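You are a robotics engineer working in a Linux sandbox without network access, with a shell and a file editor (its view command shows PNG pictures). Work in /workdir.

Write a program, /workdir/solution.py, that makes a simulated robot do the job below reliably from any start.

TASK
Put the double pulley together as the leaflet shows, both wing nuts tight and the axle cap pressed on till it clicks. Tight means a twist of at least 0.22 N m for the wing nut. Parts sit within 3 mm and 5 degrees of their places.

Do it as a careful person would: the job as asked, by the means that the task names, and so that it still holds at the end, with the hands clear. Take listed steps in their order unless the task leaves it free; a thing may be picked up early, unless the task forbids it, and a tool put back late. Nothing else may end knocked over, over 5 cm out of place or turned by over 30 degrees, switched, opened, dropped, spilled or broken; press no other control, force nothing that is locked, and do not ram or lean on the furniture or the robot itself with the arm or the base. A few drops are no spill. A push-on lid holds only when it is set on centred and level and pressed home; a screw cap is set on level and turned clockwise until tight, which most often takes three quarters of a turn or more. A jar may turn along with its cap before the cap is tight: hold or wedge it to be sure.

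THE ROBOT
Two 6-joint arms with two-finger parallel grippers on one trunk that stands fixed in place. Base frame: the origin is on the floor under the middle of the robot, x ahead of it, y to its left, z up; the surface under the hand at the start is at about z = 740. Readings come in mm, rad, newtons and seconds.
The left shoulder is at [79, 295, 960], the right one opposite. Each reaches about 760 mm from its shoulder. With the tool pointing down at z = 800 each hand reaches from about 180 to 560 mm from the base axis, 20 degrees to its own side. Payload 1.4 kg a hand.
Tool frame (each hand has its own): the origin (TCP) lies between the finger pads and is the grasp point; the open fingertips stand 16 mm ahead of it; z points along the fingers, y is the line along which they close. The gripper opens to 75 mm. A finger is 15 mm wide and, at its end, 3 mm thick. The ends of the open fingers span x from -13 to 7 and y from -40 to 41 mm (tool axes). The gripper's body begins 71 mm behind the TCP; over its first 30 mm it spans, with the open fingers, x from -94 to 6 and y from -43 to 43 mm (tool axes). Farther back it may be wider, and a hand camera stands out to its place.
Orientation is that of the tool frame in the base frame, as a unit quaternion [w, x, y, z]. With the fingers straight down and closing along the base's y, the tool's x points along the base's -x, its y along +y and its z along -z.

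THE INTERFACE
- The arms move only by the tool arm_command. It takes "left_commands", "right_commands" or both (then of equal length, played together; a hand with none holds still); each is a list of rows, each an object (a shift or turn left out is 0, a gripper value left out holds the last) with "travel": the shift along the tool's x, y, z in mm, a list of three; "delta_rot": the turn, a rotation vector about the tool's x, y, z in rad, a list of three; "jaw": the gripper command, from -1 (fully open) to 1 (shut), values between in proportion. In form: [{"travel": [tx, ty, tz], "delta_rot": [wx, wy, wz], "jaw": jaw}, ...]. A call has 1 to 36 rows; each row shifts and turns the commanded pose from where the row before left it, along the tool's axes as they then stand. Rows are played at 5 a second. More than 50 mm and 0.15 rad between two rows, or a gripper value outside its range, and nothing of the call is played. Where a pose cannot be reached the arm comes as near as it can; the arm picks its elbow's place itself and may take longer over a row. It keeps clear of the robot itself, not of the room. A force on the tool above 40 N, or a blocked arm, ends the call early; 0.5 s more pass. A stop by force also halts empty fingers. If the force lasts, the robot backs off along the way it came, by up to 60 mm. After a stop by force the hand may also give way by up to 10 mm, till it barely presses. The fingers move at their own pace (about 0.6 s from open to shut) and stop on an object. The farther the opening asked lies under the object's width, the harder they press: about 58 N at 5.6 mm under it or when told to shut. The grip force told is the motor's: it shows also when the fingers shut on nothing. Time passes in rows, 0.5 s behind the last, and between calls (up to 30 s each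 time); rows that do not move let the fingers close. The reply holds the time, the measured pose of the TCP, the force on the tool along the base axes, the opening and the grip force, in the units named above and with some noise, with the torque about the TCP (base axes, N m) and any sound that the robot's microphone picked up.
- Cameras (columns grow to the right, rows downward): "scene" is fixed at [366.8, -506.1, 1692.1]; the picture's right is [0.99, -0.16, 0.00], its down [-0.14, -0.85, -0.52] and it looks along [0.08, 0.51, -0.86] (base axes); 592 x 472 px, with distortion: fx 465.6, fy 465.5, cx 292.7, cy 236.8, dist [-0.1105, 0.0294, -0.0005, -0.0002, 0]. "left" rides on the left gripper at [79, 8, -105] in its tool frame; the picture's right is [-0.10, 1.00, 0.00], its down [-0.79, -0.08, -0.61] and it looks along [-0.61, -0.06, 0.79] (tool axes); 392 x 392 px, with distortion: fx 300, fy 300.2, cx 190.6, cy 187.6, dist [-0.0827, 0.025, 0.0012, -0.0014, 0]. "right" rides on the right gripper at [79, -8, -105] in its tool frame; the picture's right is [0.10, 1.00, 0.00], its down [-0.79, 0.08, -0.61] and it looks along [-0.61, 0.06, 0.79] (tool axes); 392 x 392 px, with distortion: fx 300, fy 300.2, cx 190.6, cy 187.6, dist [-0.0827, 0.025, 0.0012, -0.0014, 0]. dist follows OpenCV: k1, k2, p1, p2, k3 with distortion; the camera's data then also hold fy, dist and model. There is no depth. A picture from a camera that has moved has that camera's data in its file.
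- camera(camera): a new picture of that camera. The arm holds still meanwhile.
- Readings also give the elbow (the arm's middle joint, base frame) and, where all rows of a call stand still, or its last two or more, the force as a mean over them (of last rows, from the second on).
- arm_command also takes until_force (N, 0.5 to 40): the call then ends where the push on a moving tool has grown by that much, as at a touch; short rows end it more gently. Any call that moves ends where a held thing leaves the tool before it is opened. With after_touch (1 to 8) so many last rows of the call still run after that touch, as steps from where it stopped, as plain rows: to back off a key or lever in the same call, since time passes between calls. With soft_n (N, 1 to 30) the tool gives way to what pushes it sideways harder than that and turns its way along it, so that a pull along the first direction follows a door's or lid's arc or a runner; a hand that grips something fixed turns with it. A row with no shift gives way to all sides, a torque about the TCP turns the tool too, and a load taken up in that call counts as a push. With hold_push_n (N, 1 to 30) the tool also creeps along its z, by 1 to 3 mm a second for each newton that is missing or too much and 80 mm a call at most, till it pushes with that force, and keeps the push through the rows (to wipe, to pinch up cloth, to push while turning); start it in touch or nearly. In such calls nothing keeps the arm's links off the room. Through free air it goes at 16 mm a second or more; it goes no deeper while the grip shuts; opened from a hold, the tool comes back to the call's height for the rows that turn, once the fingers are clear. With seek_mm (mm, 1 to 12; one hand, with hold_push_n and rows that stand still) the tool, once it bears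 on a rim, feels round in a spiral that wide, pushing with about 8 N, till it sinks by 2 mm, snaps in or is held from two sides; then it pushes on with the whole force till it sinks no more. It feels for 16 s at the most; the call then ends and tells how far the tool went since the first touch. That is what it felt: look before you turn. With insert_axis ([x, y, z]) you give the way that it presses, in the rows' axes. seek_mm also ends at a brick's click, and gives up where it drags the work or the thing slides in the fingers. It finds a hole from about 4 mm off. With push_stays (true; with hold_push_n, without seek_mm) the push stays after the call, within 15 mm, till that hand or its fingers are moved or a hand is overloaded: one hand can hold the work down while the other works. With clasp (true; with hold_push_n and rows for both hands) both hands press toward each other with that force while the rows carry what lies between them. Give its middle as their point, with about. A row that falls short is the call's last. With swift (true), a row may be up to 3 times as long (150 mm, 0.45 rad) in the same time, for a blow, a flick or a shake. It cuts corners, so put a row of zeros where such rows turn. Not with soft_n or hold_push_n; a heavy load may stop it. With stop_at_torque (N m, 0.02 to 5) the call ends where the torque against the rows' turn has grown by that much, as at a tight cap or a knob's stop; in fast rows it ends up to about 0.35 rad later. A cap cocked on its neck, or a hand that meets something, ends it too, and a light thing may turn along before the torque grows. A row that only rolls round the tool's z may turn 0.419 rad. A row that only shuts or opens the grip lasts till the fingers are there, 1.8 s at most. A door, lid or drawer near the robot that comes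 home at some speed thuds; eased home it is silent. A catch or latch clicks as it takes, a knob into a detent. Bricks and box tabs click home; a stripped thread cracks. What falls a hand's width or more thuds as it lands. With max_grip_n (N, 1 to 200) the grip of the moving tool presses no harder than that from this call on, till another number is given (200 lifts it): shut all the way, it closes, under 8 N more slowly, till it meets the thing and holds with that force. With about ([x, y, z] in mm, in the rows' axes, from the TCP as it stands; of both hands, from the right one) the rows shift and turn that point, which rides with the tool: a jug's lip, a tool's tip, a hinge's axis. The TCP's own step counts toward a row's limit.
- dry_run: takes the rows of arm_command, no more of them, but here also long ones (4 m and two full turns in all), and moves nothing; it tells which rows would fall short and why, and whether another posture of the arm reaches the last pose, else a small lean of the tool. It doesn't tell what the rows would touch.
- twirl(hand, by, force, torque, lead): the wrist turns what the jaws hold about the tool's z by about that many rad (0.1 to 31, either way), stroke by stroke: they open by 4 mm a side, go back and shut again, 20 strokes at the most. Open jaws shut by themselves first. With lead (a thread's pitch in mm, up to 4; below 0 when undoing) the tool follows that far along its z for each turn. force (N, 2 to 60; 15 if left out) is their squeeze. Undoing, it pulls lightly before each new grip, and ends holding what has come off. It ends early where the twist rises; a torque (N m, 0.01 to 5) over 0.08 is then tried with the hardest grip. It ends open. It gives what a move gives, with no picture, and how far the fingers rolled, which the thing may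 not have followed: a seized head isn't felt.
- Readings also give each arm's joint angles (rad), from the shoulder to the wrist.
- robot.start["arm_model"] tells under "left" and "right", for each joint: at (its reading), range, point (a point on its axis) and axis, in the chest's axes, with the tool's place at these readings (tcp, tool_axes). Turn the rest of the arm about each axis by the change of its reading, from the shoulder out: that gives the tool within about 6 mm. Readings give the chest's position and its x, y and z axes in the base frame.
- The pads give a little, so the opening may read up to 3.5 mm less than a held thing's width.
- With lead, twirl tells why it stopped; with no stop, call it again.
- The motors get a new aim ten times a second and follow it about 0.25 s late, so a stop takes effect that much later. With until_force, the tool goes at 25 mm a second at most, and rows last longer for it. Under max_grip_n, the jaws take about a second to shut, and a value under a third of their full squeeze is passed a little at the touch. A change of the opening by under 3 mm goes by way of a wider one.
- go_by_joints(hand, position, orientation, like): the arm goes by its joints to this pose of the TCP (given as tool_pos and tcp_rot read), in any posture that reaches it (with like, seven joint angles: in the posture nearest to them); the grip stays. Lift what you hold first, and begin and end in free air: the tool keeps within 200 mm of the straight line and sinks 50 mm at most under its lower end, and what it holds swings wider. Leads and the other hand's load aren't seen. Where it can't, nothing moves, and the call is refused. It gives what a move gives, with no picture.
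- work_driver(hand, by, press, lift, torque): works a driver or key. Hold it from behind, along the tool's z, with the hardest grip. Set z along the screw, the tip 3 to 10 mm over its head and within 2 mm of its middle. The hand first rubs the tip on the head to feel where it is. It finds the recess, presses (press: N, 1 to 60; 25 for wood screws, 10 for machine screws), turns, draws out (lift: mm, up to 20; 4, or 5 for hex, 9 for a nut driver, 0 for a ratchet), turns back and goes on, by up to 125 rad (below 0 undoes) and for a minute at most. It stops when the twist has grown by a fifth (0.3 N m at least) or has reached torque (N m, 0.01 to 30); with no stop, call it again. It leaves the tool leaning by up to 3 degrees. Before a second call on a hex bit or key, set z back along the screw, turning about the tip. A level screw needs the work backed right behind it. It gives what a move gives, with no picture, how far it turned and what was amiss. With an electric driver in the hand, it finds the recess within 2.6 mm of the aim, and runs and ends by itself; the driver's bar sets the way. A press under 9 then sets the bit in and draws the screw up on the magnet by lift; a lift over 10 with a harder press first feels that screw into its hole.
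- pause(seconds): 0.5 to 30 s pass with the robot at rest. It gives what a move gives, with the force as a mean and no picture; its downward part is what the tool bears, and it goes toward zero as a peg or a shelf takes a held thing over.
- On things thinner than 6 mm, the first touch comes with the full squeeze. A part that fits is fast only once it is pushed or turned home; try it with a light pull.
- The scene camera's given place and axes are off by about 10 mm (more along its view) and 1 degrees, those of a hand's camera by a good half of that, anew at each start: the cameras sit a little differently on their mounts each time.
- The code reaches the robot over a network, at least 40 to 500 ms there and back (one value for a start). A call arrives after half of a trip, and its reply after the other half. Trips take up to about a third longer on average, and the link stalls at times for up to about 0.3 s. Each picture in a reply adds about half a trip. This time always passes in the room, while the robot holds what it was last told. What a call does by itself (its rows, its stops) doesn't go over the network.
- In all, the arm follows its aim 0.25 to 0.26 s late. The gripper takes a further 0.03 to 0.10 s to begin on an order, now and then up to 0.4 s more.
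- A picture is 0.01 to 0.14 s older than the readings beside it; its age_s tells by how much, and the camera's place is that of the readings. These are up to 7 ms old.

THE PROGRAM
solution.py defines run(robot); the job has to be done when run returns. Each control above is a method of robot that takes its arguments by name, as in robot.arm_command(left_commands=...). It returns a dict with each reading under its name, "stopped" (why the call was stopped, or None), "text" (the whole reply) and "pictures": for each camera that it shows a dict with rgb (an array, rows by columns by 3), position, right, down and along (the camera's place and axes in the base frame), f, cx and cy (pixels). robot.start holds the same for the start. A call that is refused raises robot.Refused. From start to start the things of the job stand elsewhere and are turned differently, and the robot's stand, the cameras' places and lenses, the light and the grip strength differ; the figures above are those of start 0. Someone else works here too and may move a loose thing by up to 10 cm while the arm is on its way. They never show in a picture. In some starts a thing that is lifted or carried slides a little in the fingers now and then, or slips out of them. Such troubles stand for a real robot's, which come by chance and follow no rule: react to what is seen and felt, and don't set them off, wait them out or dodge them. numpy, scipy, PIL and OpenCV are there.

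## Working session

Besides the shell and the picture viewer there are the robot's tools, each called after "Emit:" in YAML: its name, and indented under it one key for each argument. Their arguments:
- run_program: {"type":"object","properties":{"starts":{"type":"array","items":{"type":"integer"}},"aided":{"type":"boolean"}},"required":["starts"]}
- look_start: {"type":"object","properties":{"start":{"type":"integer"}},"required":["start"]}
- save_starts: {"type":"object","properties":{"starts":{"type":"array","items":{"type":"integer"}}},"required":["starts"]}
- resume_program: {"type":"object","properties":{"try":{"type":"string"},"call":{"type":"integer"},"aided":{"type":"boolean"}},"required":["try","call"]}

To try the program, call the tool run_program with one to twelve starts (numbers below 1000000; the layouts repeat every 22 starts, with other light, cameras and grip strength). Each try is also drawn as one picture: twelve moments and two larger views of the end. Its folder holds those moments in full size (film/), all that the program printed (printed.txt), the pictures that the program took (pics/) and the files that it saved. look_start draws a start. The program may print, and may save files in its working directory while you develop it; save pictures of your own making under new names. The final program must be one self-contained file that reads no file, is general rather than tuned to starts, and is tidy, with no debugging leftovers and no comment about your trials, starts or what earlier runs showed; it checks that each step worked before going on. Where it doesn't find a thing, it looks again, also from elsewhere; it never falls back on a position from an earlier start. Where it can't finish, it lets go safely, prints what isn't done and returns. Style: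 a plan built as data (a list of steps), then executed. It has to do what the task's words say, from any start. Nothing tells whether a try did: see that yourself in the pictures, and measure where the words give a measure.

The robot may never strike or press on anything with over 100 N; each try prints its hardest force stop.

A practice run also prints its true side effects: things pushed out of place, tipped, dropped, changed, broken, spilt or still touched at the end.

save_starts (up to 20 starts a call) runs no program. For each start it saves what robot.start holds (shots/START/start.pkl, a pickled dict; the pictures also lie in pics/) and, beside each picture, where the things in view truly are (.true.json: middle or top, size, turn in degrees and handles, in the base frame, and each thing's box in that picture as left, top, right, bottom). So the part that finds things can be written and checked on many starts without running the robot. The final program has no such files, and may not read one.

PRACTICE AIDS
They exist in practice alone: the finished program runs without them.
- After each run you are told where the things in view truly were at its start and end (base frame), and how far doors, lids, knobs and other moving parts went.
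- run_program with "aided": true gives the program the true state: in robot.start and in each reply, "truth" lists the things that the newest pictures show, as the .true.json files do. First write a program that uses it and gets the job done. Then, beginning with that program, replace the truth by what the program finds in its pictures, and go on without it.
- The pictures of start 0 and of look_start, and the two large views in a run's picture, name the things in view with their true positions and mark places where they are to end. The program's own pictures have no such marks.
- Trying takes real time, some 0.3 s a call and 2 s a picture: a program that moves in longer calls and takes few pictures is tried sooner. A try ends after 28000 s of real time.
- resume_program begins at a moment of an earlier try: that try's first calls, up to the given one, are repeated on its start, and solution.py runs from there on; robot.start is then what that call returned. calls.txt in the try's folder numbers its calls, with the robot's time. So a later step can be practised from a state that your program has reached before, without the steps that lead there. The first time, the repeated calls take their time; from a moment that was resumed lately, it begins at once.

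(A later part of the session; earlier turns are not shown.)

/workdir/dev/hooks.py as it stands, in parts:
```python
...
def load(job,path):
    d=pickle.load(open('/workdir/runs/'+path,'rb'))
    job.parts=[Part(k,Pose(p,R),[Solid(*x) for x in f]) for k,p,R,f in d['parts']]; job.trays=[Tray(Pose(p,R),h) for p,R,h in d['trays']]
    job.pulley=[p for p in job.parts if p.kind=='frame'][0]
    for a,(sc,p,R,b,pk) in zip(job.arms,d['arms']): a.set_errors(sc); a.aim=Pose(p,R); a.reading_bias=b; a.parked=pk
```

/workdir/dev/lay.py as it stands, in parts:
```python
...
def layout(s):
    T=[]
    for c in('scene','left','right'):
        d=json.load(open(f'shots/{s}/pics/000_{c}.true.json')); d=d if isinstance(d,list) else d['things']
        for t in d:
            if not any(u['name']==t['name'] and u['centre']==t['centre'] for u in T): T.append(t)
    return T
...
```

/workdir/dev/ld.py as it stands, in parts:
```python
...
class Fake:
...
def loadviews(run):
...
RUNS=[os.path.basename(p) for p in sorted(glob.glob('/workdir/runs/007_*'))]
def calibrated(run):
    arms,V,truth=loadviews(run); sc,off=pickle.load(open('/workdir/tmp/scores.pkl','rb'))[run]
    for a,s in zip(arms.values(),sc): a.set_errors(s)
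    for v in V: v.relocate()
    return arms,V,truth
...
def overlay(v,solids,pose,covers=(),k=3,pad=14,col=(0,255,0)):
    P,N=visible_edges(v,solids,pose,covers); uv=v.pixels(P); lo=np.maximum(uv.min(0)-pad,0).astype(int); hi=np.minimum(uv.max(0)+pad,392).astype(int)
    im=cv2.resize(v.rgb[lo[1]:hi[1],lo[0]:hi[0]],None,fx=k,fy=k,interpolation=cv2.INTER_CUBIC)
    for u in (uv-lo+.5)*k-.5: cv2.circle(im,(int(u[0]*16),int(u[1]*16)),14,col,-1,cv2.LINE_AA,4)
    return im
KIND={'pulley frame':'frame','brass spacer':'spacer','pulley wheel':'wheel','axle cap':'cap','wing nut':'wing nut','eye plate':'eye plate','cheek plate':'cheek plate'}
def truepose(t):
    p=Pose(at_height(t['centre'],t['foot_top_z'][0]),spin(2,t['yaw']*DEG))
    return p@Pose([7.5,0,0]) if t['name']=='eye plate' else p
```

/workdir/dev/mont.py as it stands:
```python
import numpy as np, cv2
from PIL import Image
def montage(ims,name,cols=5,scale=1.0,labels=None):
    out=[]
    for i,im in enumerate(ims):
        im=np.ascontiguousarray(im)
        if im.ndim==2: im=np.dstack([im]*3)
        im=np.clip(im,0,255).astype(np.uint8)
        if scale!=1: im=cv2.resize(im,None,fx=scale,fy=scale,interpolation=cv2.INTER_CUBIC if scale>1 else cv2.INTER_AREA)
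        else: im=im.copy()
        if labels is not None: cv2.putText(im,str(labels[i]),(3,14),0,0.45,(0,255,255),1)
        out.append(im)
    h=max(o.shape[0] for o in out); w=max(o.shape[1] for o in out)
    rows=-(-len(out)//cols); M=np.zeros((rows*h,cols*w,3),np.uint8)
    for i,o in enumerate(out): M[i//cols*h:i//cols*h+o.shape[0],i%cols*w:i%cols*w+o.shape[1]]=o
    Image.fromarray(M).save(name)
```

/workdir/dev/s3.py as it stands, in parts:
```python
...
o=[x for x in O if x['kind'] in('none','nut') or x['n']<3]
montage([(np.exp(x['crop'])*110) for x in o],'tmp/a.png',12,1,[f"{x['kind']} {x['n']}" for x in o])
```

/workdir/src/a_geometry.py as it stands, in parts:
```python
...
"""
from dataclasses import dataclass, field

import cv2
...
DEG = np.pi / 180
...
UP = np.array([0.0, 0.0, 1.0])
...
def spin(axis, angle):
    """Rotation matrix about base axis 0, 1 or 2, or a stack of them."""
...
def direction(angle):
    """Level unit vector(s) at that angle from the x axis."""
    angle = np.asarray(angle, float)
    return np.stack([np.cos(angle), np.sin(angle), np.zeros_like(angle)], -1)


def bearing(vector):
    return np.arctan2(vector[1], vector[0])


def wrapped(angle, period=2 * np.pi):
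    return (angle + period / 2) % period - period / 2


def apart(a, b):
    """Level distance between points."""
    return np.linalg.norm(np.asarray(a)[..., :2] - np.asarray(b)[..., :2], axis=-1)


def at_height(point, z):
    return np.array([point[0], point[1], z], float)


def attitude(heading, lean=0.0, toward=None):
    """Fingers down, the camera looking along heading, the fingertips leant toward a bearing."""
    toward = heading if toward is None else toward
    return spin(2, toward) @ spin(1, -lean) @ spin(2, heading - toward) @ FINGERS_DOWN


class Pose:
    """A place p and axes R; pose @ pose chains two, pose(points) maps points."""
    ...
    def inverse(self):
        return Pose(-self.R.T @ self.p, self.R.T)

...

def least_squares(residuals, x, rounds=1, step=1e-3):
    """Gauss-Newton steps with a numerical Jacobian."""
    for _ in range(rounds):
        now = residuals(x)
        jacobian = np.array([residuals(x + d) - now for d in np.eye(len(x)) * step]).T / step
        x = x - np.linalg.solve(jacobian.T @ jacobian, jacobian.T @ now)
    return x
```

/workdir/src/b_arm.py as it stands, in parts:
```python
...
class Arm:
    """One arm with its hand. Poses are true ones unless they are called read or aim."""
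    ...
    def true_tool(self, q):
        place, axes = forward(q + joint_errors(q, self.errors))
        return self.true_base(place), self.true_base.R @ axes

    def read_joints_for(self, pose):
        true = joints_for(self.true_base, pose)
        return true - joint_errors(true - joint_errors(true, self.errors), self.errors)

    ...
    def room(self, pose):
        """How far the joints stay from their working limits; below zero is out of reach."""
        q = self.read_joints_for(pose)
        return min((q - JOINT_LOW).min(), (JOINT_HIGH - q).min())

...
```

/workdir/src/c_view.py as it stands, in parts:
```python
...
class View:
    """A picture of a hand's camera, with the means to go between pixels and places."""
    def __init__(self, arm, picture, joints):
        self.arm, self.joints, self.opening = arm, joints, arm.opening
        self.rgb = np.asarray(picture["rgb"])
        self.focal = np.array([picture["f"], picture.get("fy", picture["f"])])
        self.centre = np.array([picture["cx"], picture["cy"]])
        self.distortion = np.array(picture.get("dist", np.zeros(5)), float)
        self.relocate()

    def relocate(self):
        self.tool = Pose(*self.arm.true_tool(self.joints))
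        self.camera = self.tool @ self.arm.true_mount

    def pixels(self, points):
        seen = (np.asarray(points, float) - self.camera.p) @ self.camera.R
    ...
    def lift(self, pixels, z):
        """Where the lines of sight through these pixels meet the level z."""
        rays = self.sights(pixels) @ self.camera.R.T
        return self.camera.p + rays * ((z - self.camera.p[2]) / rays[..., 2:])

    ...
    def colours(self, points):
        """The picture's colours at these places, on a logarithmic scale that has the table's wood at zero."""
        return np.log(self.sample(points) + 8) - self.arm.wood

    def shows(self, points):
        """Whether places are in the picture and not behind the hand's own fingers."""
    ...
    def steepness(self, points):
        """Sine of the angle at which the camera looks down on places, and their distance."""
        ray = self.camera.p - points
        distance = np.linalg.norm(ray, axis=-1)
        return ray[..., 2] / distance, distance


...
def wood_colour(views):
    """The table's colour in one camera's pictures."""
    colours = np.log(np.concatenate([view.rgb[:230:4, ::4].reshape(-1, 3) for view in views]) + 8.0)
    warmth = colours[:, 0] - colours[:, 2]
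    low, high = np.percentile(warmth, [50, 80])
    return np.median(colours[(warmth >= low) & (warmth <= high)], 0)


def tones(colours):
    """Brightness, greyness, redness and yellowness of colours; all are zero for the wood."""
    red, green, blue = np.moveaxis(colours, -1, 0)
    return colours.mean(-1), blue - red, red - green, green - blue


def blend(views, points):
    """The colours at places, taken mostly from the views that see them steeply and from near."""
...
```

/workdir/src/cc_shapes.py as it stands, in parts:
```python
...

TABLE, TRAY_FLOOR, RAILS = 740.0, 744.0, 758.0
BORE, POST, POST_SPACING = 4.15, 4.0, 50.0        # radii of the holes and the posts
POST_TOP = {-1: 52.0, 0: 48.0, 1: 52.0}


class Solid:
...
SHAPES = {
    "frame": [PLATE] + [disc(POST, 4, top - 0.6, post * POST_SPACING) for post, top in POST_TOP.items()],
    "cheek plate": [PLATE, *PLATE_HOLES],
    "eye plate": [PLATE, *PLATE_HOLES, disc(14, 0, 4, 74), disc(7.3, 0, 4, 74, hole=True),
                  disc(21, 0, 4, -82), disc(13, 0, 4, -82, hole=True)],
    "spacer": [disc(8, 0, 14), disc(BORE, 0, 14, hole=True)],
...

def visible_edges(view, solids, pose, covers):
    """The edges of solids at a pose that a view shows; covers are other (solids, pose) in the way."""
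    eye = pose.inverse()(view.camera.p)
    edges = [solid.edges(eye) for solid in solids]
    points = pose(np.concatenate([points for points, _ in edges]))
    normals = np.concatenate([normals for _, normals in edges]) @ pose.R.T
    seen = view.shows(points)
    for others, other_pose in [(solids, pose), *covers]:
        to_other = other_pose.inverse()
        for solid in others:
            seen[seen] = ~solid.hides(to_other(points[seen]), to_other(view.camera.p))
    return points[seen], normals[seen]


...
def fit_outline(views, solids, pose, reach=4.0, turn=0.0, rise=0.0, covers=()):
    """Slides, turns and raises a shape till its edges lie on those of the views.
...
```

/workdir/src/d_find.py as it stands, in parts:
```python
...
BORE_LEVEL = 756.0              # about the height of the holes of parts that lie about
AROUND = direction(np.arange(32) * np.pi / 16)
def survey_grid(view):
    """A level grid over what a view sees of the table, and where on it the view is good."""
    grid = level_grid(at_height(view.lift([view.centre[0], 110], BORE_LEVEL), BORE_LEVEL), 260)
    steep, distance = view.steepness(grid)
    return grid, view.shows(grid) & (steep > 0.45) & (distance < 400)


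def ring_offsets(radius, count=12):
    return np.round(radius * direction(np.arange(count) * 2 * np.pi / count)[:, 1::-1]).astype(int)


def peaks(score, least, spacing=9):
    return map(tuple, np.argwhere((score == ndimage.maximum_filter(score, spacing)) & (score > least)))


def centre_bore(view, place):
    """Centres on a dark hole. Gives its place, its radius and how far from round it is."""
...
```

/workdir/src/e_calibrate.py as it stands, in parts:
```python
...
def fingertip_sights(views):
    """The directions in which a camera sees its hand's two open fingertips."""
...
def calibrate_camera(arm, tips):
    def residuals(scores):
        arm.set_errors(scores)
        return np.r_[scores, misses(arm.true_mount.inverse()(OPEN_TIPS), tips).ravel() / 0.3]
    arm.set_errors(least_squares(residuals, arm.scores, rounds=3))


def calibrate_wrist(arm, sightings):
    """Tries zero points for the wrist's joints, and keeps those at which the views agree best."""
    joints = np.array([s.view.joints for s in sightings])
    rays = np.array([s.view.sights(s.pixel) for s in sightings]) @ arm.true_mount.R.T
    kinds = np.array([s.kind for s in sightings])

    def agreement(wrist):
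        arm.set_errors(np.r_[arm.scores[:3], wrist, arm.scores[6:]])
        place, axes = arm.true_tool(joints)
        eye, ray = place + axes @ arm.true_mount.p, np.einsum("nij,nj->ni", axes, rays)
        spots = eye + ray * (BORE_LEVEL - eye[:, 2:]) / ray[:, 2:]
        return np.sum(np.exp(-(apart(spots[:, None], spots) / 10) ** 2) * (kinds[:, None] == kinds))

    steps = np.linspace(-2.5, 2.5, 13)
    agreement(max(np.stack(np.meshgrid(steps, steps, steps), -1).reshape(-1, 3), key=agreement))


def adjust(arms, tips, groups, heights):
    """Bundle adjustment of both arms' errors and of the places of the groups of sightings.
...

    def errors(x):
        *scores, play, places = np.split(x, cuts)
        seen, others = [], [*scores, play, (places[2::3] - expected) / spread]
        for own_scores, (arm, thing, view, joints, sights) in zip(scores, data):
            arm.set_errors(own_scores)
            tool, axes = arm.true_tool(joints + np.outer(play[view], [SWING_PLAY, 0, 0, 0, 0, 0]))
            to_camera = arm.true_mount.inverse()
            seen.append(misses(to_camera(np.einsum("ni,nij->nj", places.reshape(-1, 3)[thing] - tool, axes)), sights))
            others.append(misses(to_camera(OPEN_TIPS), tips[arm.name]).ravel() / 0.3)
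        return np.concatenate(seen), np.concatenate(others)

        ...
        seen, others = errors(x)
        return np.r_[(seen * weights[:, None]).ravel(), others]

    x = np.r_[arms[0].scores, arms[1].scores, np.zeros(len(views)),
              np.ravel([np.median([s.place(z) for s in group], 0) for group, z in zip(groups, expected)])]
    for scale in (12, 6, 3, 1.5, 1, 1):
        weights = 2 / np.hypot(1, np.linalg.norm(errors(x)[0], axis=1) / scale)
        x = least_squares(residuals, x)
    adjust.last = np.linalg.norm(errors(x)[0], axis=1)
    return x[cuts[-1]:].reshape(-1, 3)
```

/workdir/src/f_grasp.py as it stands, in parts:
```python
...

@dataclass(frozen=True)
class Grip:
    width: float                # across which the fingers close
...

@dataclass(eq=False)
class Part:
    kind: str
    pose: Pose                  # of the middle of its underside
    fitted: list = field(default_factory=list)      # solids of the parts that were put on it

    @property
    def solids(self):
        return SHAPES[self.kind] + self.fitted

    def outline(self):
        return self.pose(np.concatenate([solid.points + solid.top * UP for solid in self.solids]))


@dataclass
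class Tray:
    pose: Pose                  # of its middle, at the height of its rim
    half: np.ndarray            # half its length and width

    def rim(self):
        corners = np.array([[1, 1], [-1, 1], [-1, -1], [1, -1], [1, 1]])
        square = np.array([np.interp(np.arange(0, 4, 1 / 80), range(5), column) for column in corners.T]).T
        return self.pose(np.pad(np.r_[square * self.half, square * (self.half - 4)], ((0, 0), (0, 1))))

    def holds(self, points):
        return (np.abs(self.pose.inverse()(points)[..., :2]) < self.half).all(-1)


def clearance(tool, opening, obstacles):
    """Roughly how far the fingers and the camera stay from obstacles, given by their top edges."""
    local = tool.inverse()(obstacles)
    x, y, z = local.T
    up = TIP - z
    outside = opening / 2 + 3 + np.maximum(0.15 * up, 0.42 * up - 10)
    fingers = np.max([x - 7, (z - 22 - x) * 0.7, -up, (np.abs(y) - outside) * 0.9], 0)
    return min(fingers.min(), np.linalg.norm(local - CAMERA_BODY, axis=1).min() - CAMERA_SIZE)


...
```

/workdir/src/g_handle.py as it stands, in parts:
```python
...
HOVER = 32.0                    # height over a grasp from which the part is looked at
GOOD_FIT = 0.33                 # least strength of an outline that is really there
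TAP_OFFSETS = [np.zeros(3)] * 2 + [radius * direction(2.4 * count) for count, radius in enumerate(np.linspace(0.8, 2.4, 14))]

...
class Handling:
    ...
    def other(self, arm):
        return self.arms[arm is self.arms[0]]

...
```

```bash
cd /workdir; python - <<'E'
p='src/d_find.py'; s=open(p).read()
a=s.index('@dataclass\nclass Sighting')
s=s[:a]+'''def bore_kind(view, place):
    """The kind of part that a hole belongs to, told by the colours on rings round it."""
    light, grey, red, yellow = tones(view.colours(place + AROUND * np.array([6.3, 10, 12, 20, 32])[:, None, None]))
    step = np.median(light[1]) - np.median(light[0])
    if np.median(red[:2] - yellow[:2].clip(0)) > 0.2:
        return "cheek plate"
    if np.ptp(np.percentile(light[1], [15, 85])) < 0.35:
        if np.percentile(light[3], 25) > np.percentile(light[4], 75) + 0.12 and step > -0.05:
            return "wheel"
        if abs(step) < 0.1 and np.median(yellow[0]) < 0.1:
            return "eye plate"
    return "spacer" if np.percentile(yellow[:3], 94) > 0.17 else "wing nut"


@dataclass
class Sighting:
    """A part's hole in one view."""
    view: View
    kind: str
    pixel: np.ndarray

    def place(self, z=BORE_LEVEL):
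        return self.view.lift(self.pixel, z)


def bores_in(view):
    grid, good = survey_grid(view)
    light = view.colours(grid).max(-1)
    sharp = cv2.GaussianBlur(light, (0, 0), 0.7)
    rim = np.min([np.roll(sharp, offset, (0, 1)) for offset in ring_offsets(6)], 0)
    score = (rim - cv2.GaussianBlur(light, (0, 0), 1.2)) * ndimage.binary_erosion(good, iterations=7)
    found = []
    for at in peaks(score, 0.35):
        place, radius, unround = centre_bore(view, grid[at])
        if unround < 0.35 and 2.9 < radius < 5.1:
            found.append(Sighting(view, bore_kind(view, place), view.pixels(place)))
    return found


def groups_of(sightings, gate):
    """Sorts sightings into groups whose lines of sight meet in one hole."""
    groups, tracks = [], []
    for sighting in sorted(sightings, key=lambda s: s.view.steepness(s.place())[1]):
        track = sighting.place(np.arange(748.0, 765.0, 2.0)[:, None])
        distances = [apart(track, others).mean(0).min() for others in tracks]
        if min(distances, default=gate) < gate:
            groups[np.argmin(distances)].append(sighting)
            tracks[np.argmin(distances)].append(track)
        else:
            groups.append([sighting])
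            tracks.append([track])
    return groups


def kind_of(group):
    return max((sighting.kind for sighting in group), key=[sighting.kind for sighting in group].count)


def place_of(group, z=BORE_LEVEL):
    places = [sighting.place(z) for sighting in group]
    return np.average(places, 0, [sighting.view.steepness(place)[1] ** -4 for sighting, place in zip(group, places)])


class TableMap:
    """The table from above, put together from the views of a survey, and the things on it."""

    STEP = 2.0

    def __init__(self, views):
        self.views = views
        x, y = np.meshgrid(np.arange(170, 800, self.STEP), np.arange(-640, 641, self.STEP), indexing="ij")
        self.grid = np.stack([x, y, np.full(x.shape, TABLE + 7)], -1)
        self.light, self.grey, self.red, self.yellow = tones(cv2.GaussianBlur(blend(views, self.grid), (0, 0), 0.7))
        self.trays = self.find_trays()

    def patches(self, mask, width, smallest, largest):
        """The places of each patch of a mask that is that wide, and of an area between two bounds."""
        brush = cv2.getStructuringElement(cv2.MORPH_ELLIPSE, (int(width / self.STEP) | 1,) * 2)
        labels, count = ndimage.label(cv2.morphologyEx(ndimage.binary_fill_holes(mask).astype(np.uint8), cv2.MORPH_OPEN, brush))
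        patches = [self.grid[labels == label] for label in range(1, count + 1)]
        return [patch for patch in patches if smallest < len(patch) * self.STEP ** 2 < largest]

    def find_trays(self):
        trays = []
        for patch in self.patches(self.grey > 0.3, 80, 0.8 * 4 * TRAY_HALF.prod(), 1.4 * 4 * TRAY_HALF.prod()):
            middle, size, angle = cv2.minAreaRect(patch[:, :2].astype(np.float32))
            guess = Pose(at_height(middle, TRAY_RIM), spin(2, (angle + 90 * (size[0] > size[1])) * DEG))
            if max(size) < 2 * TRAY_HALF.max() + 60:
                trays.append(self.fit_tray(guess))
        return trays

    def fit_tray(self, guess):
        """Shifts and turns a tray till it is greyest just inside its rim and least so just outside."""
        inside, outside = (np.concatenate([rectangle(TRAY_HALF + sign * gap) for gap in (1, 4, 8)]) for sign in (-1, 1))

        def contrast(pose):
            cells = (pose(np.array([inside, outside])) - self.grid[0, 0])[..., :2] / self.STEP
            grey = ndimage.map_coordinates(self.grey, cells.transpose(2, 0, 1), order=1).clip(0.1, 0.5)
            return np.mean(grey[0] - grey[1])

        guess = max((guess, guess @ Pose(np.zeros(3), spin(2, np.pi / 2))), key=contrast)
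        for pitch in (6, 3, 1.5, 0.7):
            guess = max((Pose(guess.p + [x, y, 0], spin(2, turn / 130) @ guess.R)
                         for x, y, turn in product(np.arange(-2, 3) * pitch, repeat=3)), key=contrast)
        return Tray(guess)

    def floor(self, place):
        return TRAY_FLOOR if any(tray.holds(place) for tray in self.trays) else TABLE

    def rest(self, kind, place):
        """The height at which a part lies when it is laid out."""
        floor = self.floor(place)
        return RAILS if "plate" in kind and floor > TABLE else floor

    def best_fit(self, part, guesses, reach=3.0, turn=0.0):
        """The part at the guess that fits the nearest views best, in a list that is empty if none fits."""
        fits = [(None, 0.0)]
        for guess in guesses:
            views = [view for view in self.views if view.shows(guess(part.outline(local=True))).mean() > 0.7]
            views.sort(key=lambda view: np.divide(*view.steepness(guess.p)), reverse=True)
            if views:
                fits.append(fit_outline(views[:3], part.solids, guess, reach, turn))
        pose, strength = max(fits, key=lambda fit: fit[1])
        return [replace(part, pose=pose)] if strength > GOOD_FIT else []

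    def plate_guesses(self, groups):
        for z in (TABLE, RAILS):
            for a, b in permutations([place_of(group, z + 4) for group in groups], 2):
                for first, second in ((-1, 0), (0, 1), (-1, 1)):
                    if abs(apart(a, b) - (second - first) * POST_SPACING) < 4:
                        middle = a - first * (b - a) / (second - first)
                        yield Pose(at_height(middle, max(z, self.floor(middle))), spin(2, bearing(b - a)))

    def bored_parts(self):
        """The parts that lie with their holes up."""
        groups, parts = groups_of([sighting for view in self.views for sighting in bores_in(view)], 8), []
        for kind in ("eye plate", "cheek plate"):
            guesses = distinct(self.plate_guesses([group for group in groups if kind_of(group) == kind]))
            parts += self.best_fit(Part(kind), guesses, turn=2 * DEG)
        for group in sorted(groups, key=len, reverse=True):
            kind, floor = kind_of(group), self.floor(place_of(group))
            place = at_height(place_of(group, floor + SHAPES[kind][0].top), floor)
            if "plate" not in kind and not any(part.covers(place, 4) for part in parts):
                turns = np.arange(0, 180, 12 if kind == "wing nut" else 180) * DEG
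                parts += self.best_fit(Part(kind), [Pose(place, spin(2, turn)) for turn in turns], reach=2.0)
        return parts

    def pulley_guesses(self, others):
        for patch in self.patches((self.red > 0.25) | (self.grey > 0.3), 16, 2500, 15000):
            middle = patch.mean(0)
            along = np.linalg.svd(patch - middle, full_matrices=False)[2][0]
            if not any(part.covers(middle) for part in others):
                yield from (Pose(at_height(middle, TABLE), spin(2, bearing(way))) for way in (along, -along))

    def cap_guesses(self, others):
        """The darkest spots that are neither coloured nor on other parts."""
        around = np.percentile([np.roll(self.light, offset, (0, 1)) for offset in ring_offsets(18 / self.STEP)], 30, axis=0)
        darkness = (around - cv2.GaussianBlur(self.light, (0, 0), 2)) * (self.yellow < 0.1) * (self.red < 0.1)
        spots = [self.grid[at] for at in sorted(peaks(darkness, 0.3), key=lambda at: -darkness[at])]
        return [Pose(at_height(spot, self.floor(spot))) for spot in spots if not any(part.covers(spot, 6) for part in others)]
'''
open(p,'w').write(s)
p='src/a_geometry.py'; s=open(p).read()
s=s.replace("from dataclasses import dataclass, field\n","from dataclasses import dataclass, field, replace\nfrom itertools import permutations, product\n")
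s=s.replace('''def least_squares(''','''def distinct(poses):
    """The poses without those that are much like an earlier one."""
    kept = []
    for pose in poses:
        if all(np.linalg.norm(pose.p - other.p) > 3 or abs(wrapped(pose.yaw - other.yaw)) > 3 * DEG for other in kept):
            kept.append(pose)
    return kept


def rectangle(half):
    """Points all round a level rectangle about the origin."""
    corners = np.array([[1, 1], [-1, 1], [-1, -1], [1, -1], [1, 1]]) * half
    return np.array([np.interp(np.arange(0, 4, 1 / 80), range(5), column) for column in [*corners.T, np.zeros(5)]]).T


def least_squares(''')
open(p,'w').write(s)
p='src/f_grasp.py'; s=open(p).read()
a=s.index('@dataclass(eq=False)\nclass Part'); b=s.index('def clearance')
s=s[:a]+s[b:]
s=s.replace("np.maximum(0.15 * up, 0.42 * up - 10)","np.maximum(0.28 * up, 0.42 * up - 10)")
open(p,'w').write(s)
p='src/cc_shapes.py'; s=open(p).read()
s=s.replace("TABLE, TRAY_FLOOR, RAILS = 740.0, 744.0, 758.0\n","TABLE, TRAY_FLOOR, TRAY_RIM, RAILS = 740.0, 744.0, 754.0, 758.0\nTRAY_HALF = np.array([120.0, 130.0])\n")
s=s.replace("POST_TOP = {-1: 52.0, 0: 48.0, 1: 52.0}\n","POST_TOP = {-1: 52.0, 0: 48.0, 1: 52.0}\nGOOD_FIT = 0.33                 # least strength of an outline that is really there\n")
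s=s.replace('''def visible_edges(''','''@dataclass(eq=False)
class Part:
    kind: str
    pose: Pose = None           # of the middle of its underside
    fitted: list = field(default_factory=list)      # solids of the parts that were put on it

    @property
    def solids(self):
        return SHAPES[self.kind] + self.fitted

    def outline(self, local=False):
        points = np.concatenate([solid.points + solid.top * UP for solid in self.solids])
        return points if local else self.pose(points)

    def covers(self, place, margin=0.0):
        hull = cv2.convexHull(self.outline()[:, :2].astype(np.float32))
        return cv2.pointPolygonTest(hull, (float(place[0]), float(place[1])), True) > -margin


@dataclass
class Tray:
    pose: Pose                  # of its middle, at the height of its rim

    def rim(self):
        return self.pose(np.r_[rectangle(TRAY_HALF), rectangle(TRAY_HALF - 4)])

    def holds(self, points):
        return (np.abs(self.pose.inverse()(points)[..., :2]) < TRAY_HALF).all(-1)


def visible_edges(''')
open(p,'w').write(s)
p='src/g_handle.py'; s=open(p).read()
s=s.replace("GOOD_FIT = 0.33                 # least strength of an outline that is really there\n","")
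open(p,'w').write(s)
p='src/e_calibrate.py'; s=open(p).read()
s=s.replace("    kinds = np.array([s.kind for s in sightings])\n","    kinds = np.array([s.kind for s in sightings])\n")
s=s.replace("    adjust.last = np.linalg.norm(errors(x)[0], axis=1)\n    return x[cuts[-1]:].reshape(-1, 3)\n","    errors(x)\n    for view in views:\n        view.relocate()\n    return x[cuts[-1]:].reshape(-1, 3)\n")
open(p,'w').write(s)
E
cat >> src/e_calibrate.py <<'E'


def calibrate(arms, views):
    """Works out both arms' errors from the holes that the views of a survey show."""
    tips = {}
    for arm in arms:
        own = [view for view in views if view.arm is arm]
        arm.wood, tips[arm.name] = wood_colour(own), fingertip_sights(own)
        calibrate_camera(arm, tips[arm.name])
        calibrate_wrist(arm, [sighting for view in own for sighting in bores_in(view)])
    sightings = [sighting for view in views for sighting in bores_in(view)]
    for gate in (20, 8):
        groups = groups_of(sightings, gate)
        adjust(arms, tips, groups, [(BORE_LEVEL, 4.0)] * len(groups))
    table = TableMap(views)
    groups = [group for group in groups_of([sighting for view in views for sighting in bores_in(view)], 6) if len(group) > 1]
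    return adjust(arms, tips, groups, [(table.rest(kind_of(group), place_of(group)) + SHAPES[kind_of(group)][0].top, 0.6)
                                for group in groups])
E
python - <<'E'
# views follow their arm's calibration by themselves
p='/workdir/src/c_view.py'; s=open(p).read()
s=s.replace('''        self.relocate()

    def relocate(self):
        self.tool = Pose(*self.arm.true_tool(self.joints))
        self.camera = self.tool @ self.arm.true_mount
''','''        self.relocate()

    def relocate(self):
        """Takes up the arm's present calibration."""
        self.tool = Pose(*self.arm.true_tool(self.joints))
        self.camera = self.tool @ self.arm.true_mount
''')
open(p,'w').write(s)
p='/workdir/src/e_calibrate.py'; s=open(p).read()
s=s.replace("    errors(x)\n    for view in views:\n        view.relocate()\n","    errors(x)\n")
a=s.index('def calibrate(arms, views)')
s=s[:a]+'''def calibrate(arms, views):
    """Works out both arms' errors from the holes that the views of a survey show."""

    def sightings(arms):
        for view in views:
            view.relocate()
        return [sighting for view in views if view.arm in arms for sighting in bores_in(view)]

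    tips = {}
    for arm in arms:
        own = [view for view in views if view.arm is arm]
        arm.wood, tips[arm.name] = wood_colour(own), fingertip_sights(own)
        calibrate_camera(arm, tips[arm.name])
        calibrate_wrist(arm, sightings([arm]))
    for gate in (20, 8):
        groups = groups_of(sightings(arms), gate)
        adjust(arms, tips, groups, [(BORE_LEVEL, 4.0)] * len(groups))
    groups = [group for group in groups_of(sightings(arms), 6) if len(group) > 1]
    table = TableMap(views)
    adjust(arms, tips, groups, [(table.rest(kind_of(group), place_of(group)) + SHAPES[kind_of(group)][0].top, 0.6)
                                for group in groups])
    for view in views:
        view.relocate()
'''
open(p,'w').write(s)
E
cat > dev/s5.py <<'E'
exec(open('/workdir/dev/ld.py').read())
import time
res={}
for run in RUNS[int(sys.argv[1])::2]:
    arms,V,truth=loadviews(run); A=list(arms.values()); t=time.time(); calibrate(A,V)
    print(run,'%.0fs'%(time.time()-t),flush=True); res[run]=([a.scores for a in A],0)
pickle.dump(res,open(f'tmp/sc{sys.argv[1]}.pkl','wb'))
E
export OMP_NUM_THREADS=1; python dev/s5.py 0 & python dev/s5.py 1; wait; cp tmp/scores.pkl tmp/scores_true.pkl; python -c "
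import pickle
d=pickle.load(open('tmp/sc0.pkl','rb')); d.update(pickle.load(open('tmp/sc1.pkl','rb'))); pickle.dump(d,open('tmp/scores.pkl','wb'))"
```

```text
007_start0 26s
007_start10 27s
007_start11 30s
007_start12 29s
007_start13 25s
007_start2 25s
007_start4 28s
007_start3 29s
007_start5 25s
007_start6 29s
007_start7 26s
007_start9 30s
```

```bash
cd /workdir; cat > dev/s6.py <<'E'
exec(open('/workdir/dev/ld.py').read())
import time
_f=fit_outline; LOG=[]
def fit_outline(*a,**k):
    r=_f(*a,**k); LOG.append(r); return r
def sc(p): return [s for q,s in LOG if q is p.pose][0]
for run in RUNS[int(sys.argv[1])::2]:
    arms,V,truth=calibrated(run); t=time.time(); T=TableMap(V); t1=time.time()
    parts=T.bored_parts(); t2=time.time()
    parts+=T.best_fit(Part('frame'),T.pulley_guesses(parts),8,8*DEG); t3=time.time()
    cg=T.cap_guesses(parts); parts+=T.best_fit(Part('cap'),cg[:3],4); t4=time.time()
    out=[]; used=set()
    for t_ in truth:
        if t_['name'] in KIND:
            P=truepose(t_); c=[p for p in parts if p.kind==KIND[t_['name']] and apart(p.pose.p,P.p)<15]
            if not c: out.append(f"MISSING {t_['name']} {P.p}"); continue
            p=c[0]; used.add(id(p)); e=p.pose.p-P.p
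            out.append(f"{p.kind[:3]} {np.hypot(*e[:2]):.1f}"+(f" dz{e[2]:.0f}" if abs(e[2])>.5 else '')+(f" {np.degrees(wrapped(p.pose.yaw-P.yaw,2*np.pi if p.kind=='eye plate' else np.pi)):.0f}d" if p.kind not in('spacer','wheel','cap') else '')+f" s{sc(p):.2f}")
        elif t_['name'] in('wheel tray','plate tray'):
            c=[x for x in T.trays if apart(x.pose.p,t_['centre'])<30]
            out.append(f"tray {(c[0].pose.p-t_['centre'])[:2].round(0)} {np.degrees(wrapped(c[0].pose.yaw-t_['yaw']*DEG,np.pi)):.1f}d" if c else 'MISSING tray')
    print(run[4:],np.diff([t,t1,t2,t3,t4]).round(0),len(T.trays),len(cg),' | '.join(sorted(out)),['EXTRA %s %s %.2f'%(p.kind,p.pose.p,sc(p)) for p in parts if id(p) not in used],flush=True)
E
export OMP_NUM_THREADS=1; python dev/s6.py 0 > tmp/o0 2>&1 & python dev/s6.py 1 > tmp/o1 2>&1; wait; cat tmp/o0 tmp/o1
```

```text
start0 [4. 7. 1. 0.] 2 17 cap 1.6 s0.49 | che 1.3 -0d s0.66 | eye 0.4 0d s0.50 | fra 1.2 -1d s0.50 | spa 1.9 s0.50 | spa 2.3 s0.65 | spa 2.8 s0.46 | spa 2.9 s0.66 | tray [-2. -3.] -0.7d | tray [1. 2.] -0.1d | whe 1.4 s0.66 | whe 1.6 s0.73 | win 1.4 3d s0.47 | win 1.9 -7d s0.42 []
start11 [2. 7. 2. 0.] 2 42 cap 3.3 s0.43 | che 1.3 -0d s0.64 | eye 1.5 -0d s0.61 | fra 1.6 -0d s0.42 | spa 1.1 s0.61 | spa 1.6 s0.60 | spa 1.7 s0.53 | spa 3.0 s0.65 | tray [-4. -1.] -0.3d | tray [3. 2.] -0.1d | whe 1.6 s0.51 | whe 2.3 s0.59 | win 2.1 1d s0.46 | win 2.5 1d s0.50 []
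start13 [3. 9. 3. 0.] 2 24 cap 2.9 s0.55 | che 0.9 0d s0.58 | eye 1.4 1d s0.57 | fra 2.0 0d s0.46 | spa 2.1 s0.59 | spa 2.2 s0.55 | spa 2.3 s0.62 | spa 2.6 s0.69 | tray [-1. -1.] 0.9d | tray [-3. -2.] 0.0d | whe 2.1 s0.79 | whe 2.8 s0.68 | win 2.7 2d s0.49 | win 3.2 4d s0.37 []
start3 [3. 7. 2. 0.] 2 30 cap 8.6 s0.35 | che 1.8 0d s0.66 | eye 2.5 0d s0.54 | fra 0.6 0d s0.49 | spa 0.5 s0.61 | spa 0.7 s0.61 | spa 1.3 s0.44 | spa 2.3 s0.59 | tray [-2.  0.] 0.3d | tray [1. 3.] 0.3d | whe 0.7 s0.58 | whe 1.2 s0.56 | win 1.2 4d s0.46 | win 2.0 0d s0.51 []
start5 [2. 7. 2. 0.] 2 18 cap 2.1 s0.55 | che 3.6 0d s0.64 | eye 3.6 0d s0.41 | fra 2.0 0d s0.51 | spa 0.8 s0.51 | spa 0.8 s0.62 | spa 2.2 s0.44 | spa 2.8 s0.58 | tray [-0.  1.] 0.0d | tray [-0.  3.] 1.0d | whe 1.6 s0.71 | whe 2.4 s0.62 | win 0.3 2d s0.48 | win 0.9 -1d s0.49 []
start7 [3. 8. 2. 0.] 2 35 cap 0.6 s0.60 | che 1.1 -0d s0.68 | eye 0.9 0d s0.61 | fra 0.6 0d s0.45 | spa 1.3 s0.55 | spa 1.4 s0.52 | spa 1.5 s0.66 | spa 3.2 s0.60 | tray [-1.  2.] 0.3d | tray [-1. -1.] 0.0d | whe 1.2 s0.49 | whe 3.3 s0.56 | win 1.2 2d s0.45 | win 1.8 -4d s0.41 []
start10 [3. 8. 1. 0.] 2 34 MISSING axle cap [ 411. -529.  740.] | che 2.5 0d s0.65 | eye 3.1 0d s0.62 | fra 2.3 1d s0.53 | spa 1.3 s0.51 | spa 1.4 s0.61 | spa 1.9 s0.52 | spa 2.8 s0.46 | tray [-2.  1.] 0.4d | tray [-4.  2.] 0.7d | whe 1.1 s0.62 | whe 2.0 s0.67 | win 1.5 -17d s0.47 | win 1.8 -16d s0.45 []
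start12 [2. 8. 1. 0.] 2 39 MISSING brass spacer [ 732. -155.  740.] | cap 2.1 s0.43 | che 1.1 -0d s0.58 | eye 2.8 0d s0.50 | fra 1.3 0d s0.55 | spa 0.4 s0.62 | spa 0.6 s0.61 | spa 1.7 s0.65 | tray [-0.  0.] 0.7d | tray [1. 6.] 0.1d | whe 0.5 s0.51 | whe 1.2 s0.54 | win 0.2 6d s0.39 | win 2.4 0d s0.47 []
start2 [3. 8. 1. 0.] 2 16 cap 1.0 s0.53 | che 1.7 -0d s0.65 | eye 1.1 -0d s0.49 | fra 1.9 -0d s0.51 | spa 1.1 s0.53 | spa 1.4 s0.65 | spa 1.5 s0.55 | spa 1.8 s0.59 | tray [-2. -1.] -0.7d | tray [0. 3.] 0.3d | whe 0.9 s0.69 | whe 1.1 s0.69 | win 1.5 -2d s0.49 | win 1.9 0d s0.43 []
start4 [3. 7. 2. 0.] 2 36 MISSING brass spacer [ 299. -282.  740.] | cap 2.3 s0.49 | che 1.5 -0d s0.62 | eye 2.9 0d s0.59 | fra 2.5 0d s0.53 | spa 1.2 s0.64 | spa 1.4 s0.54 | spa 1.5 s0.55 | tray [-2. -0.] 0.2d | tray [-2. -1.] 0.3d | whe 2.1 s0.65 | whe 2.4 s0.65 | win 1.1 2d s0.41 | win 1.6 4d s0.44 []
start6 [3. 8. 3. 0.] 2 31 cap 6.5 s0.36 | che 1.3 -0d s0.65 | eye 1.7 -0d s0.55 | fra 0.5 -1d s0.51 | spa 1.0 s0.54 | spa 1.5 s0.57 | spa 1.7 s0.65 | spa 2.3 s0.62 | tray [-3.  0.] -0.1d | tray [3. 1.] -0.1d | whe 1.2 s0.66 | whe 2.6 s0.56 | win 1.8 2d s0.53 | win 2.0 -5d s0.41 []
start9 [3. 8. 1. 0.] 2 44 MISSING pulley wheel [ 285. -292.  740.] | MISSING wing nut [ 258. -227.  740.] | cap 2.1 s0.54 | che 0.7 0d s0.65 | eye 1.8 0d s0.52 | fra 1.3 -0d s0.46 | spa 0.5 s0.52 | spa 0.6 s0.47 | spa 1.3 s0.62 | spa 1.8 s0.59 | tray [-1. -1.] 0.3d | tray [-3. -1.] 0.3d | whe 1.5 s0.62 | win 2.4 1d s0.43 []
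```

```bash
cd /workdir; cat > dev/s7.py <<'E'
exec(open('/workdir/dev/ld.py').read())
ims=[];lab=[]; D=[]
for run in RUNS:
    arms,V,truth=calibrated(run)
    for t in truth:
        if t['name'] in('axle cap','wing nut'):
            P=truepose(t); k=KIND[t['name']]; W=[v for v in V if v.shows(P.p+14*AROUND).all() and v.shows(P.p+14*AROUND+15*UP).all()]; W.sort(key=lambda v:-np.divide(*v.steepness(P.p)))
            D.append((run,k,P.p,P.R,[V.index(v) for v in W[:4]]))
            if k=='cap' and W:
              for v in W[:2]:
                p,s=fit_outline([v],SHAPES[k],P,4); ims.append(overlay(v,SHAPES[k],p,k=4,pad=10)); lab.append(f'{run[9:]} {s:.2f} {apart(p.p,P.p):.1f}')
pickle.dump(D,open('tmp/capnut.pkl','wb'))
montage(ims,'tmp/a.png',6,1,lab)
E
python dev/s7.py
```

```text
(no output)
```

View /workdir/tmp/a.png

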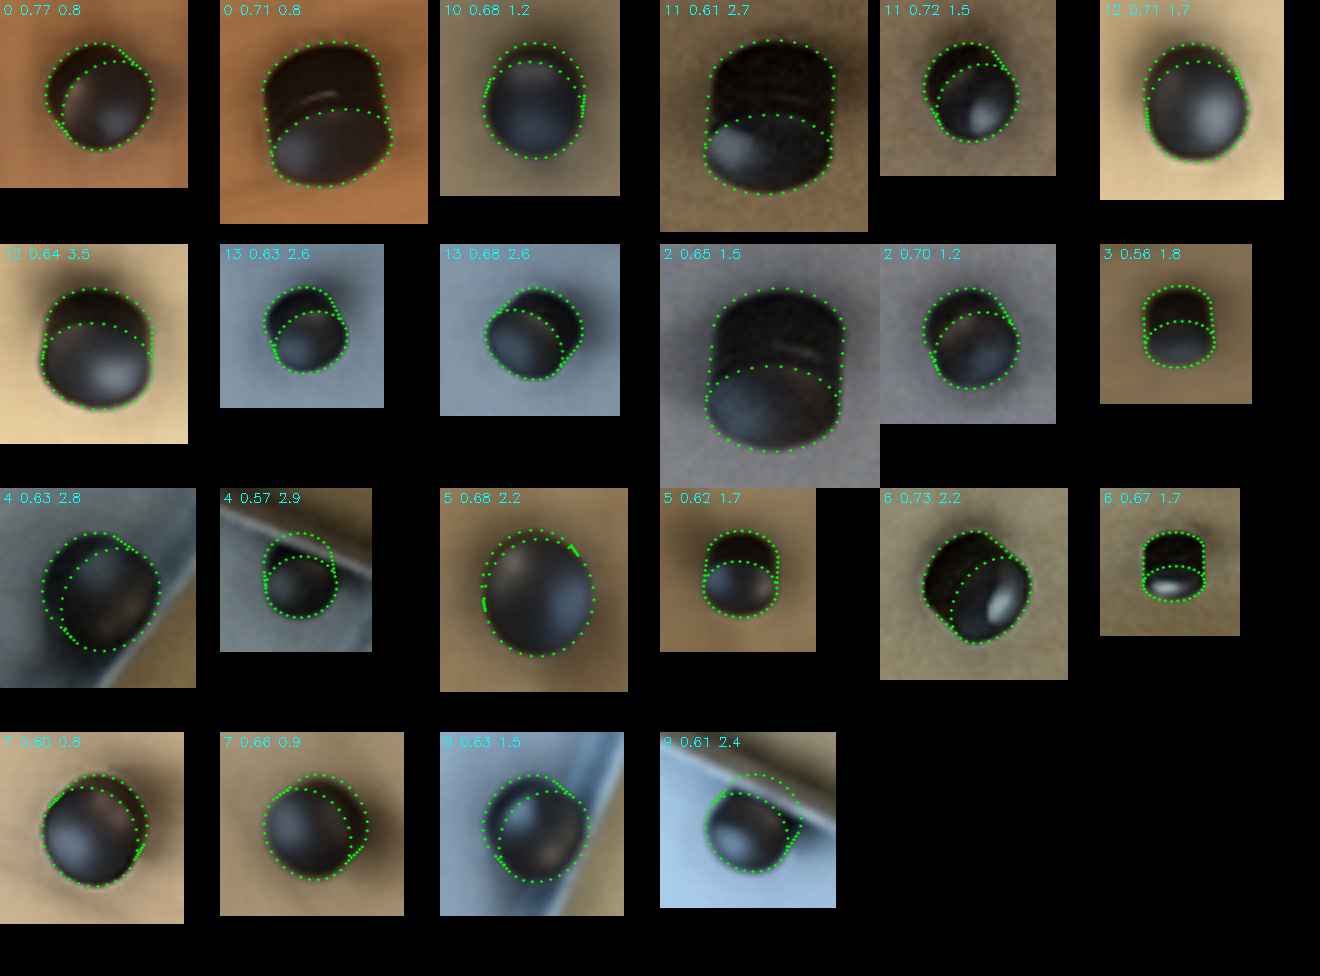

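```bash
cd /workdir; cat > dev/cov.py <<'E'
exec(open('/workdir/dev/ld.py').read())
from lay import layout
st=pickle.load(open('shots/0/start.pkl','rb')); arms=[Arm(Fake(st),n) for n in('left','right')]
OLD=[(-20,290,900,0,0),(-25,470,900,0,25),(-3,470,900,0,25),(19,470,900,0,25),(41,470,900,0,25),
 (50,430,880,85,0),(28,450,860,85,0),(6,430,890,85,0),(-16,450,860,85,0),(-30,420,880,0,0),(-8,470,850,-85,0),(14,430,890,-85,0),(36,470,850,-85,0),(58,430,890,-85,0),
 (55,290,900,0,0),(18,290,900,0,0),(10,500,830,0,40),(25,540,860,70,20),(0,540,860,-70,20)]
NEW=[(-50,280,900,0,0),(-40,440,900,0,10),(-20,500,900,0,28),(0,540,880,0,38),(20,540,880,0,38),(40,500,900,0,28),
 (50,430,880,85,0),(28,450,860,85,0),(6,430,890,85,0),(-16,450,860,85,0),(-8,470,850,-85,0),(14,430,890,-85,0),(36,470,850,-85,0),(58,430,890,-85,0),
 (25,540,860,70,20),(0,540,860,-70,20),(10,440,900,0,10),(55,290,900,0,0),(25,240,900,0,0),(-12,240,900,0,0)]
x,y=np.meshgrid(np.arange(150,800,4.),np.arange(-680,680,4.),indexing='ij'); G=np.stack([x,y,0*x+752],-1); ims=[]
pts=np.array([t['centre'] for s in range(22) for t in layout(s) if t['name'] in KIND])
for S in(OLD,NEW):
    N=np.zeros(x.shape); Q=np.zeros(x.shape)
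    for a in arms:
        for az,r,z,rel,lean in S:
            az=-az*DEG*a.side; P=Pose(at_height(a.base.p+r*direction(az),z),attitude(az-rel*DEG*a.side,lean*DEG,az))
            if a.room(P)<0.1 and a.side>0: print('tight',az/DEG,r,z,rel,lean,a.room(P))
            v=View(a,st['pictures'][a.name],a.read_joints_for(P)); s,d=v.steepness(G); g=ndimage.binary_erosion(v.shows(G)&(s>0.5)&(d<380),iterations=3); N+=g; Q=np.maximum(Q,g*s/d*200)
    for M,k in((N,36),(Q,220)):
        im=cv2.applyColorMap((M*k).clip(0,255).astype(np.uint8),cv2.COLORMAP_JET)[:,:,::-1].copy()
        for p in pts: im[int((p[0]-150)/4),int((p[1]+680)/4)]=255
        ims.append(im[::-1,::-1])
    n=np.array([N[int((p[0]-150)/4),int((p[1]+680)/4)] for p in pts]); print(np.bincount(n.astype(int)))
montage(ims,'tmp/a.png',2,2)
E
python dev/cov.py
```

```text
[ 7 13 30 46 62 37 28 24  8  8]
[ 2 10 48 55 41 39 33 22 10  3]
```

View /workdir/tmp/a.png

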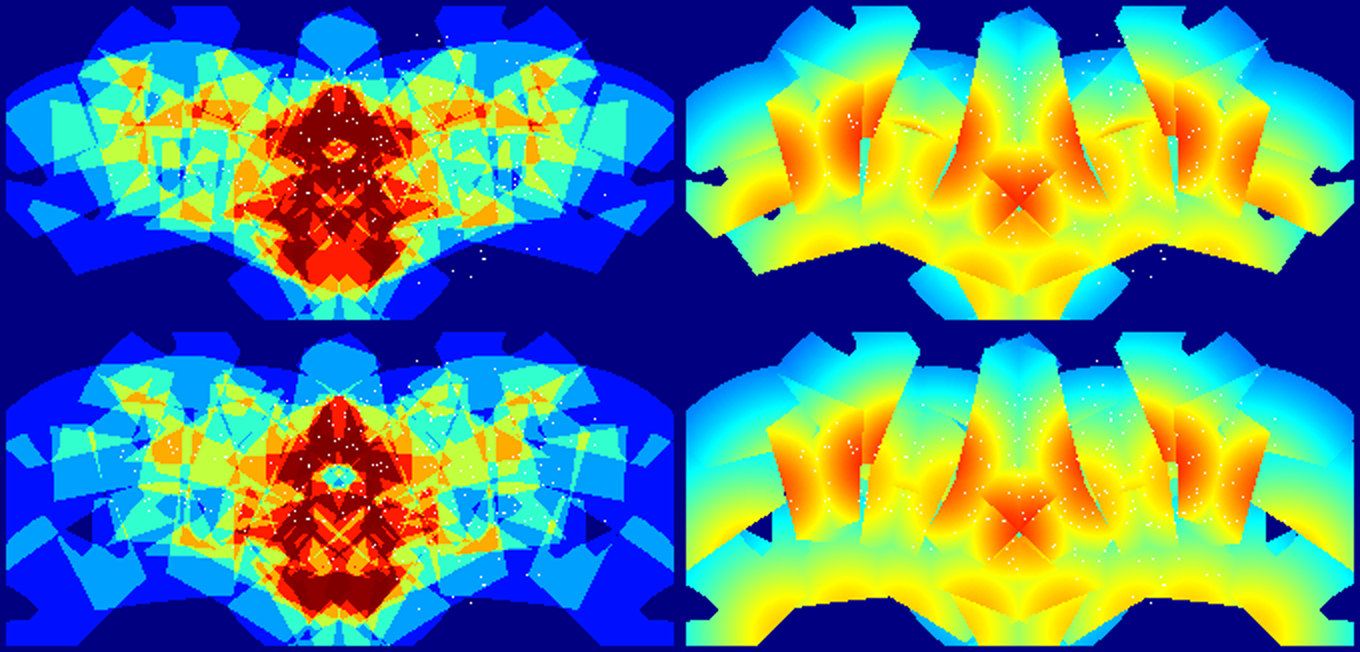

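```bash
cd /workdir; cat > dev/cov2.py <<'E'
exec(open('/workdir/dev/cov.py').read().split('OLD=')[0])
x,y=np.meshgrid(np.arange(190,790,6.),np.arange(-660,661,6.),indexing='ij'); G=np.stack([x,y,0*x+752],-1); a=arms[1]
r=np.minimum(np.hypot(x-60,y-300),np.hypot(x-60,y+300)); Wt=(x>215)*(abs(y)<590)*(r<710)*(r>170)*1.0
def cov(c):
    az,r,z,rel,lean=c; az=az*DEG; P=Pose(at_height(a.base.p+r*direction(az),z),attitude(az+rel*DEG,lean*DEG,az))
    if a.room(P)<0.15 or P([-94,0,-85])[0]>665 or P.p[1]<-600 or P.p[1]>90: return None
    v=View(a,st['pictures'][a.name],a.read_joints_for(P)); s,d=v.steepness(G); return (ndimage.binary_erosion(v.shows(G)&(s>0.5)&(d<380),iterations=2,border_value=1)*s/d*200).astype(np.float32)
pool={}
for c in product(range(-50,61,10),(220,260,320,380,440,500,540),(860,900),(-85,-45,0,45,85),(0,20,38)):
    if c[3] and c[4]>20: continue
    q=cov(c)
    if q is not None: pool[c]=q
print(len(pool))
def value(top,q):
    T=np.sort(np.concatenate([top,q[None],q[None,:,::-1]]),0)[-3:]
    return (Wt*(3*np.minimum(T[2],0.7)**.5+1.5*np.minimum(T[1],0.6)**.5+0.5*np.minimum(T[0],0.6)**.5)).sum()
def tops(S): return np.sort(np.concatenate([np.zeros((3,)+x.shape,np.float32)]+[np.array([pool[c],pool[c][:,::-1]]) for c in S]),0)[-3:]
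slots=[85]*4+[-85]*4+[None]*9+['lean']*3; S=[None]*len(slots)
for it in range(3):
    for i,sl in enumerate(slots):
        top=tops([c for j,c in enumerate(S) if c and j!=i]); C=[c for c in pool if sl is None or c[3]==sl or (sl=='lean' and c[4]==38)]
        S[i]=max(C,key=lambda c:value(top,pool[c]))
    print(value(tops(S[:-1]),pool[S[-1]])/Wt.sum(),sorted(S),flush=True)
T=tops(S); montage([cv2.applyColorMap((t*220*(0.5+0.5*Wt)).clip(0,255).astype(np.uint8),cv2.COLORMAP_JET)[::-1,::-1,::-1] for t in T[::-1]],'tmp/a.png',3,2)
E
time python dev/cov2.py
```

```text
1461
3.6934947879271802 [(-50, 320, 860, 45, 0), (-30, 320, 900, -85, 0), (-30, 380, 900, 85, 0), (-30, 440, 900, 0, 38), (-20, 500, 900, -85, 20), (-20, 540, 900, 0, 38), (-20, 540, 900, 85, 20), (-10, 320, 900, 85, 0), (-10, 500, 860, 85, 20), (0, 320, 900, -85, 0), (0, 500, 860, -85, 20), (0, 540, 860, 45, 20), (10, 380, 900, 85, 0), (10, 540, 860, 85, 20), (10, 540, 900, 0, 38), (20, 540, 860, -85, 20), (30, 260, 860, -45, 0), (30, 440, 900, 85, 0), (30, 540, 860, 85, 20), (40, 260, 900, -45, 0)]
3.70853764951767 [(-50, 320, 860, 45, 0), (-40, 320, 860, 85, 0), (-30, 320, 900, -85, 0), (-30, 380, 900, 85, 0), (-20, 440, 900, 0, 38), (-20, 500, 900, -85, 20), (-20, 540, 900, 85, 20), (-10, 320, 900, 85, 0), (-10, 500, 860, 85, 20), (-10, 540, 900, 0, 38), (0, 320, 900, -85, 0), (0, 500, 860, -85, 20), (10, 380, 900, 85, 0), (10, 500, 860, 85, 20), (10, 540, 900, 0, 38), (20, 380, 900, 85, 0), (20, 540, 860, -85, 20), (30, 540, 860, 85, 20), (40, 260, 900, -45, 0), (40, 440, 900, 85, 0)]
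3.725431875448813 [(-50, 320, 860, 45, 0), (-30, 320, 900, -85, 0), (-30, 440, 900, 85, 0), (-20, 220, 900, 0, 0), (-20, 440, 900, 0, 38), (-20, 500, 900, -85, 20), (-20, 540, 860, 85, 20), (-10, 320, 900, 85, 0), (-10, 500, 860, 85, 20), (-10, 540, 900, 0, 38), (0, 320, 900, -85, 0), (0, 500, 860, 85, 20), (10, 380, 900, 85, 0), (10, 540, 860, 85, 20), (10, 540, 900, 0, 38), (20, 540, 860, -85, 20), (30, 380, 860, -85, 0), (30, 540, 900, 85, 20), (40, 260, 900, -45, 0), (40, 380, 900, 85, 0)]
real	1m15.338s
user	1m14.222s
sys	0m1.304s
```

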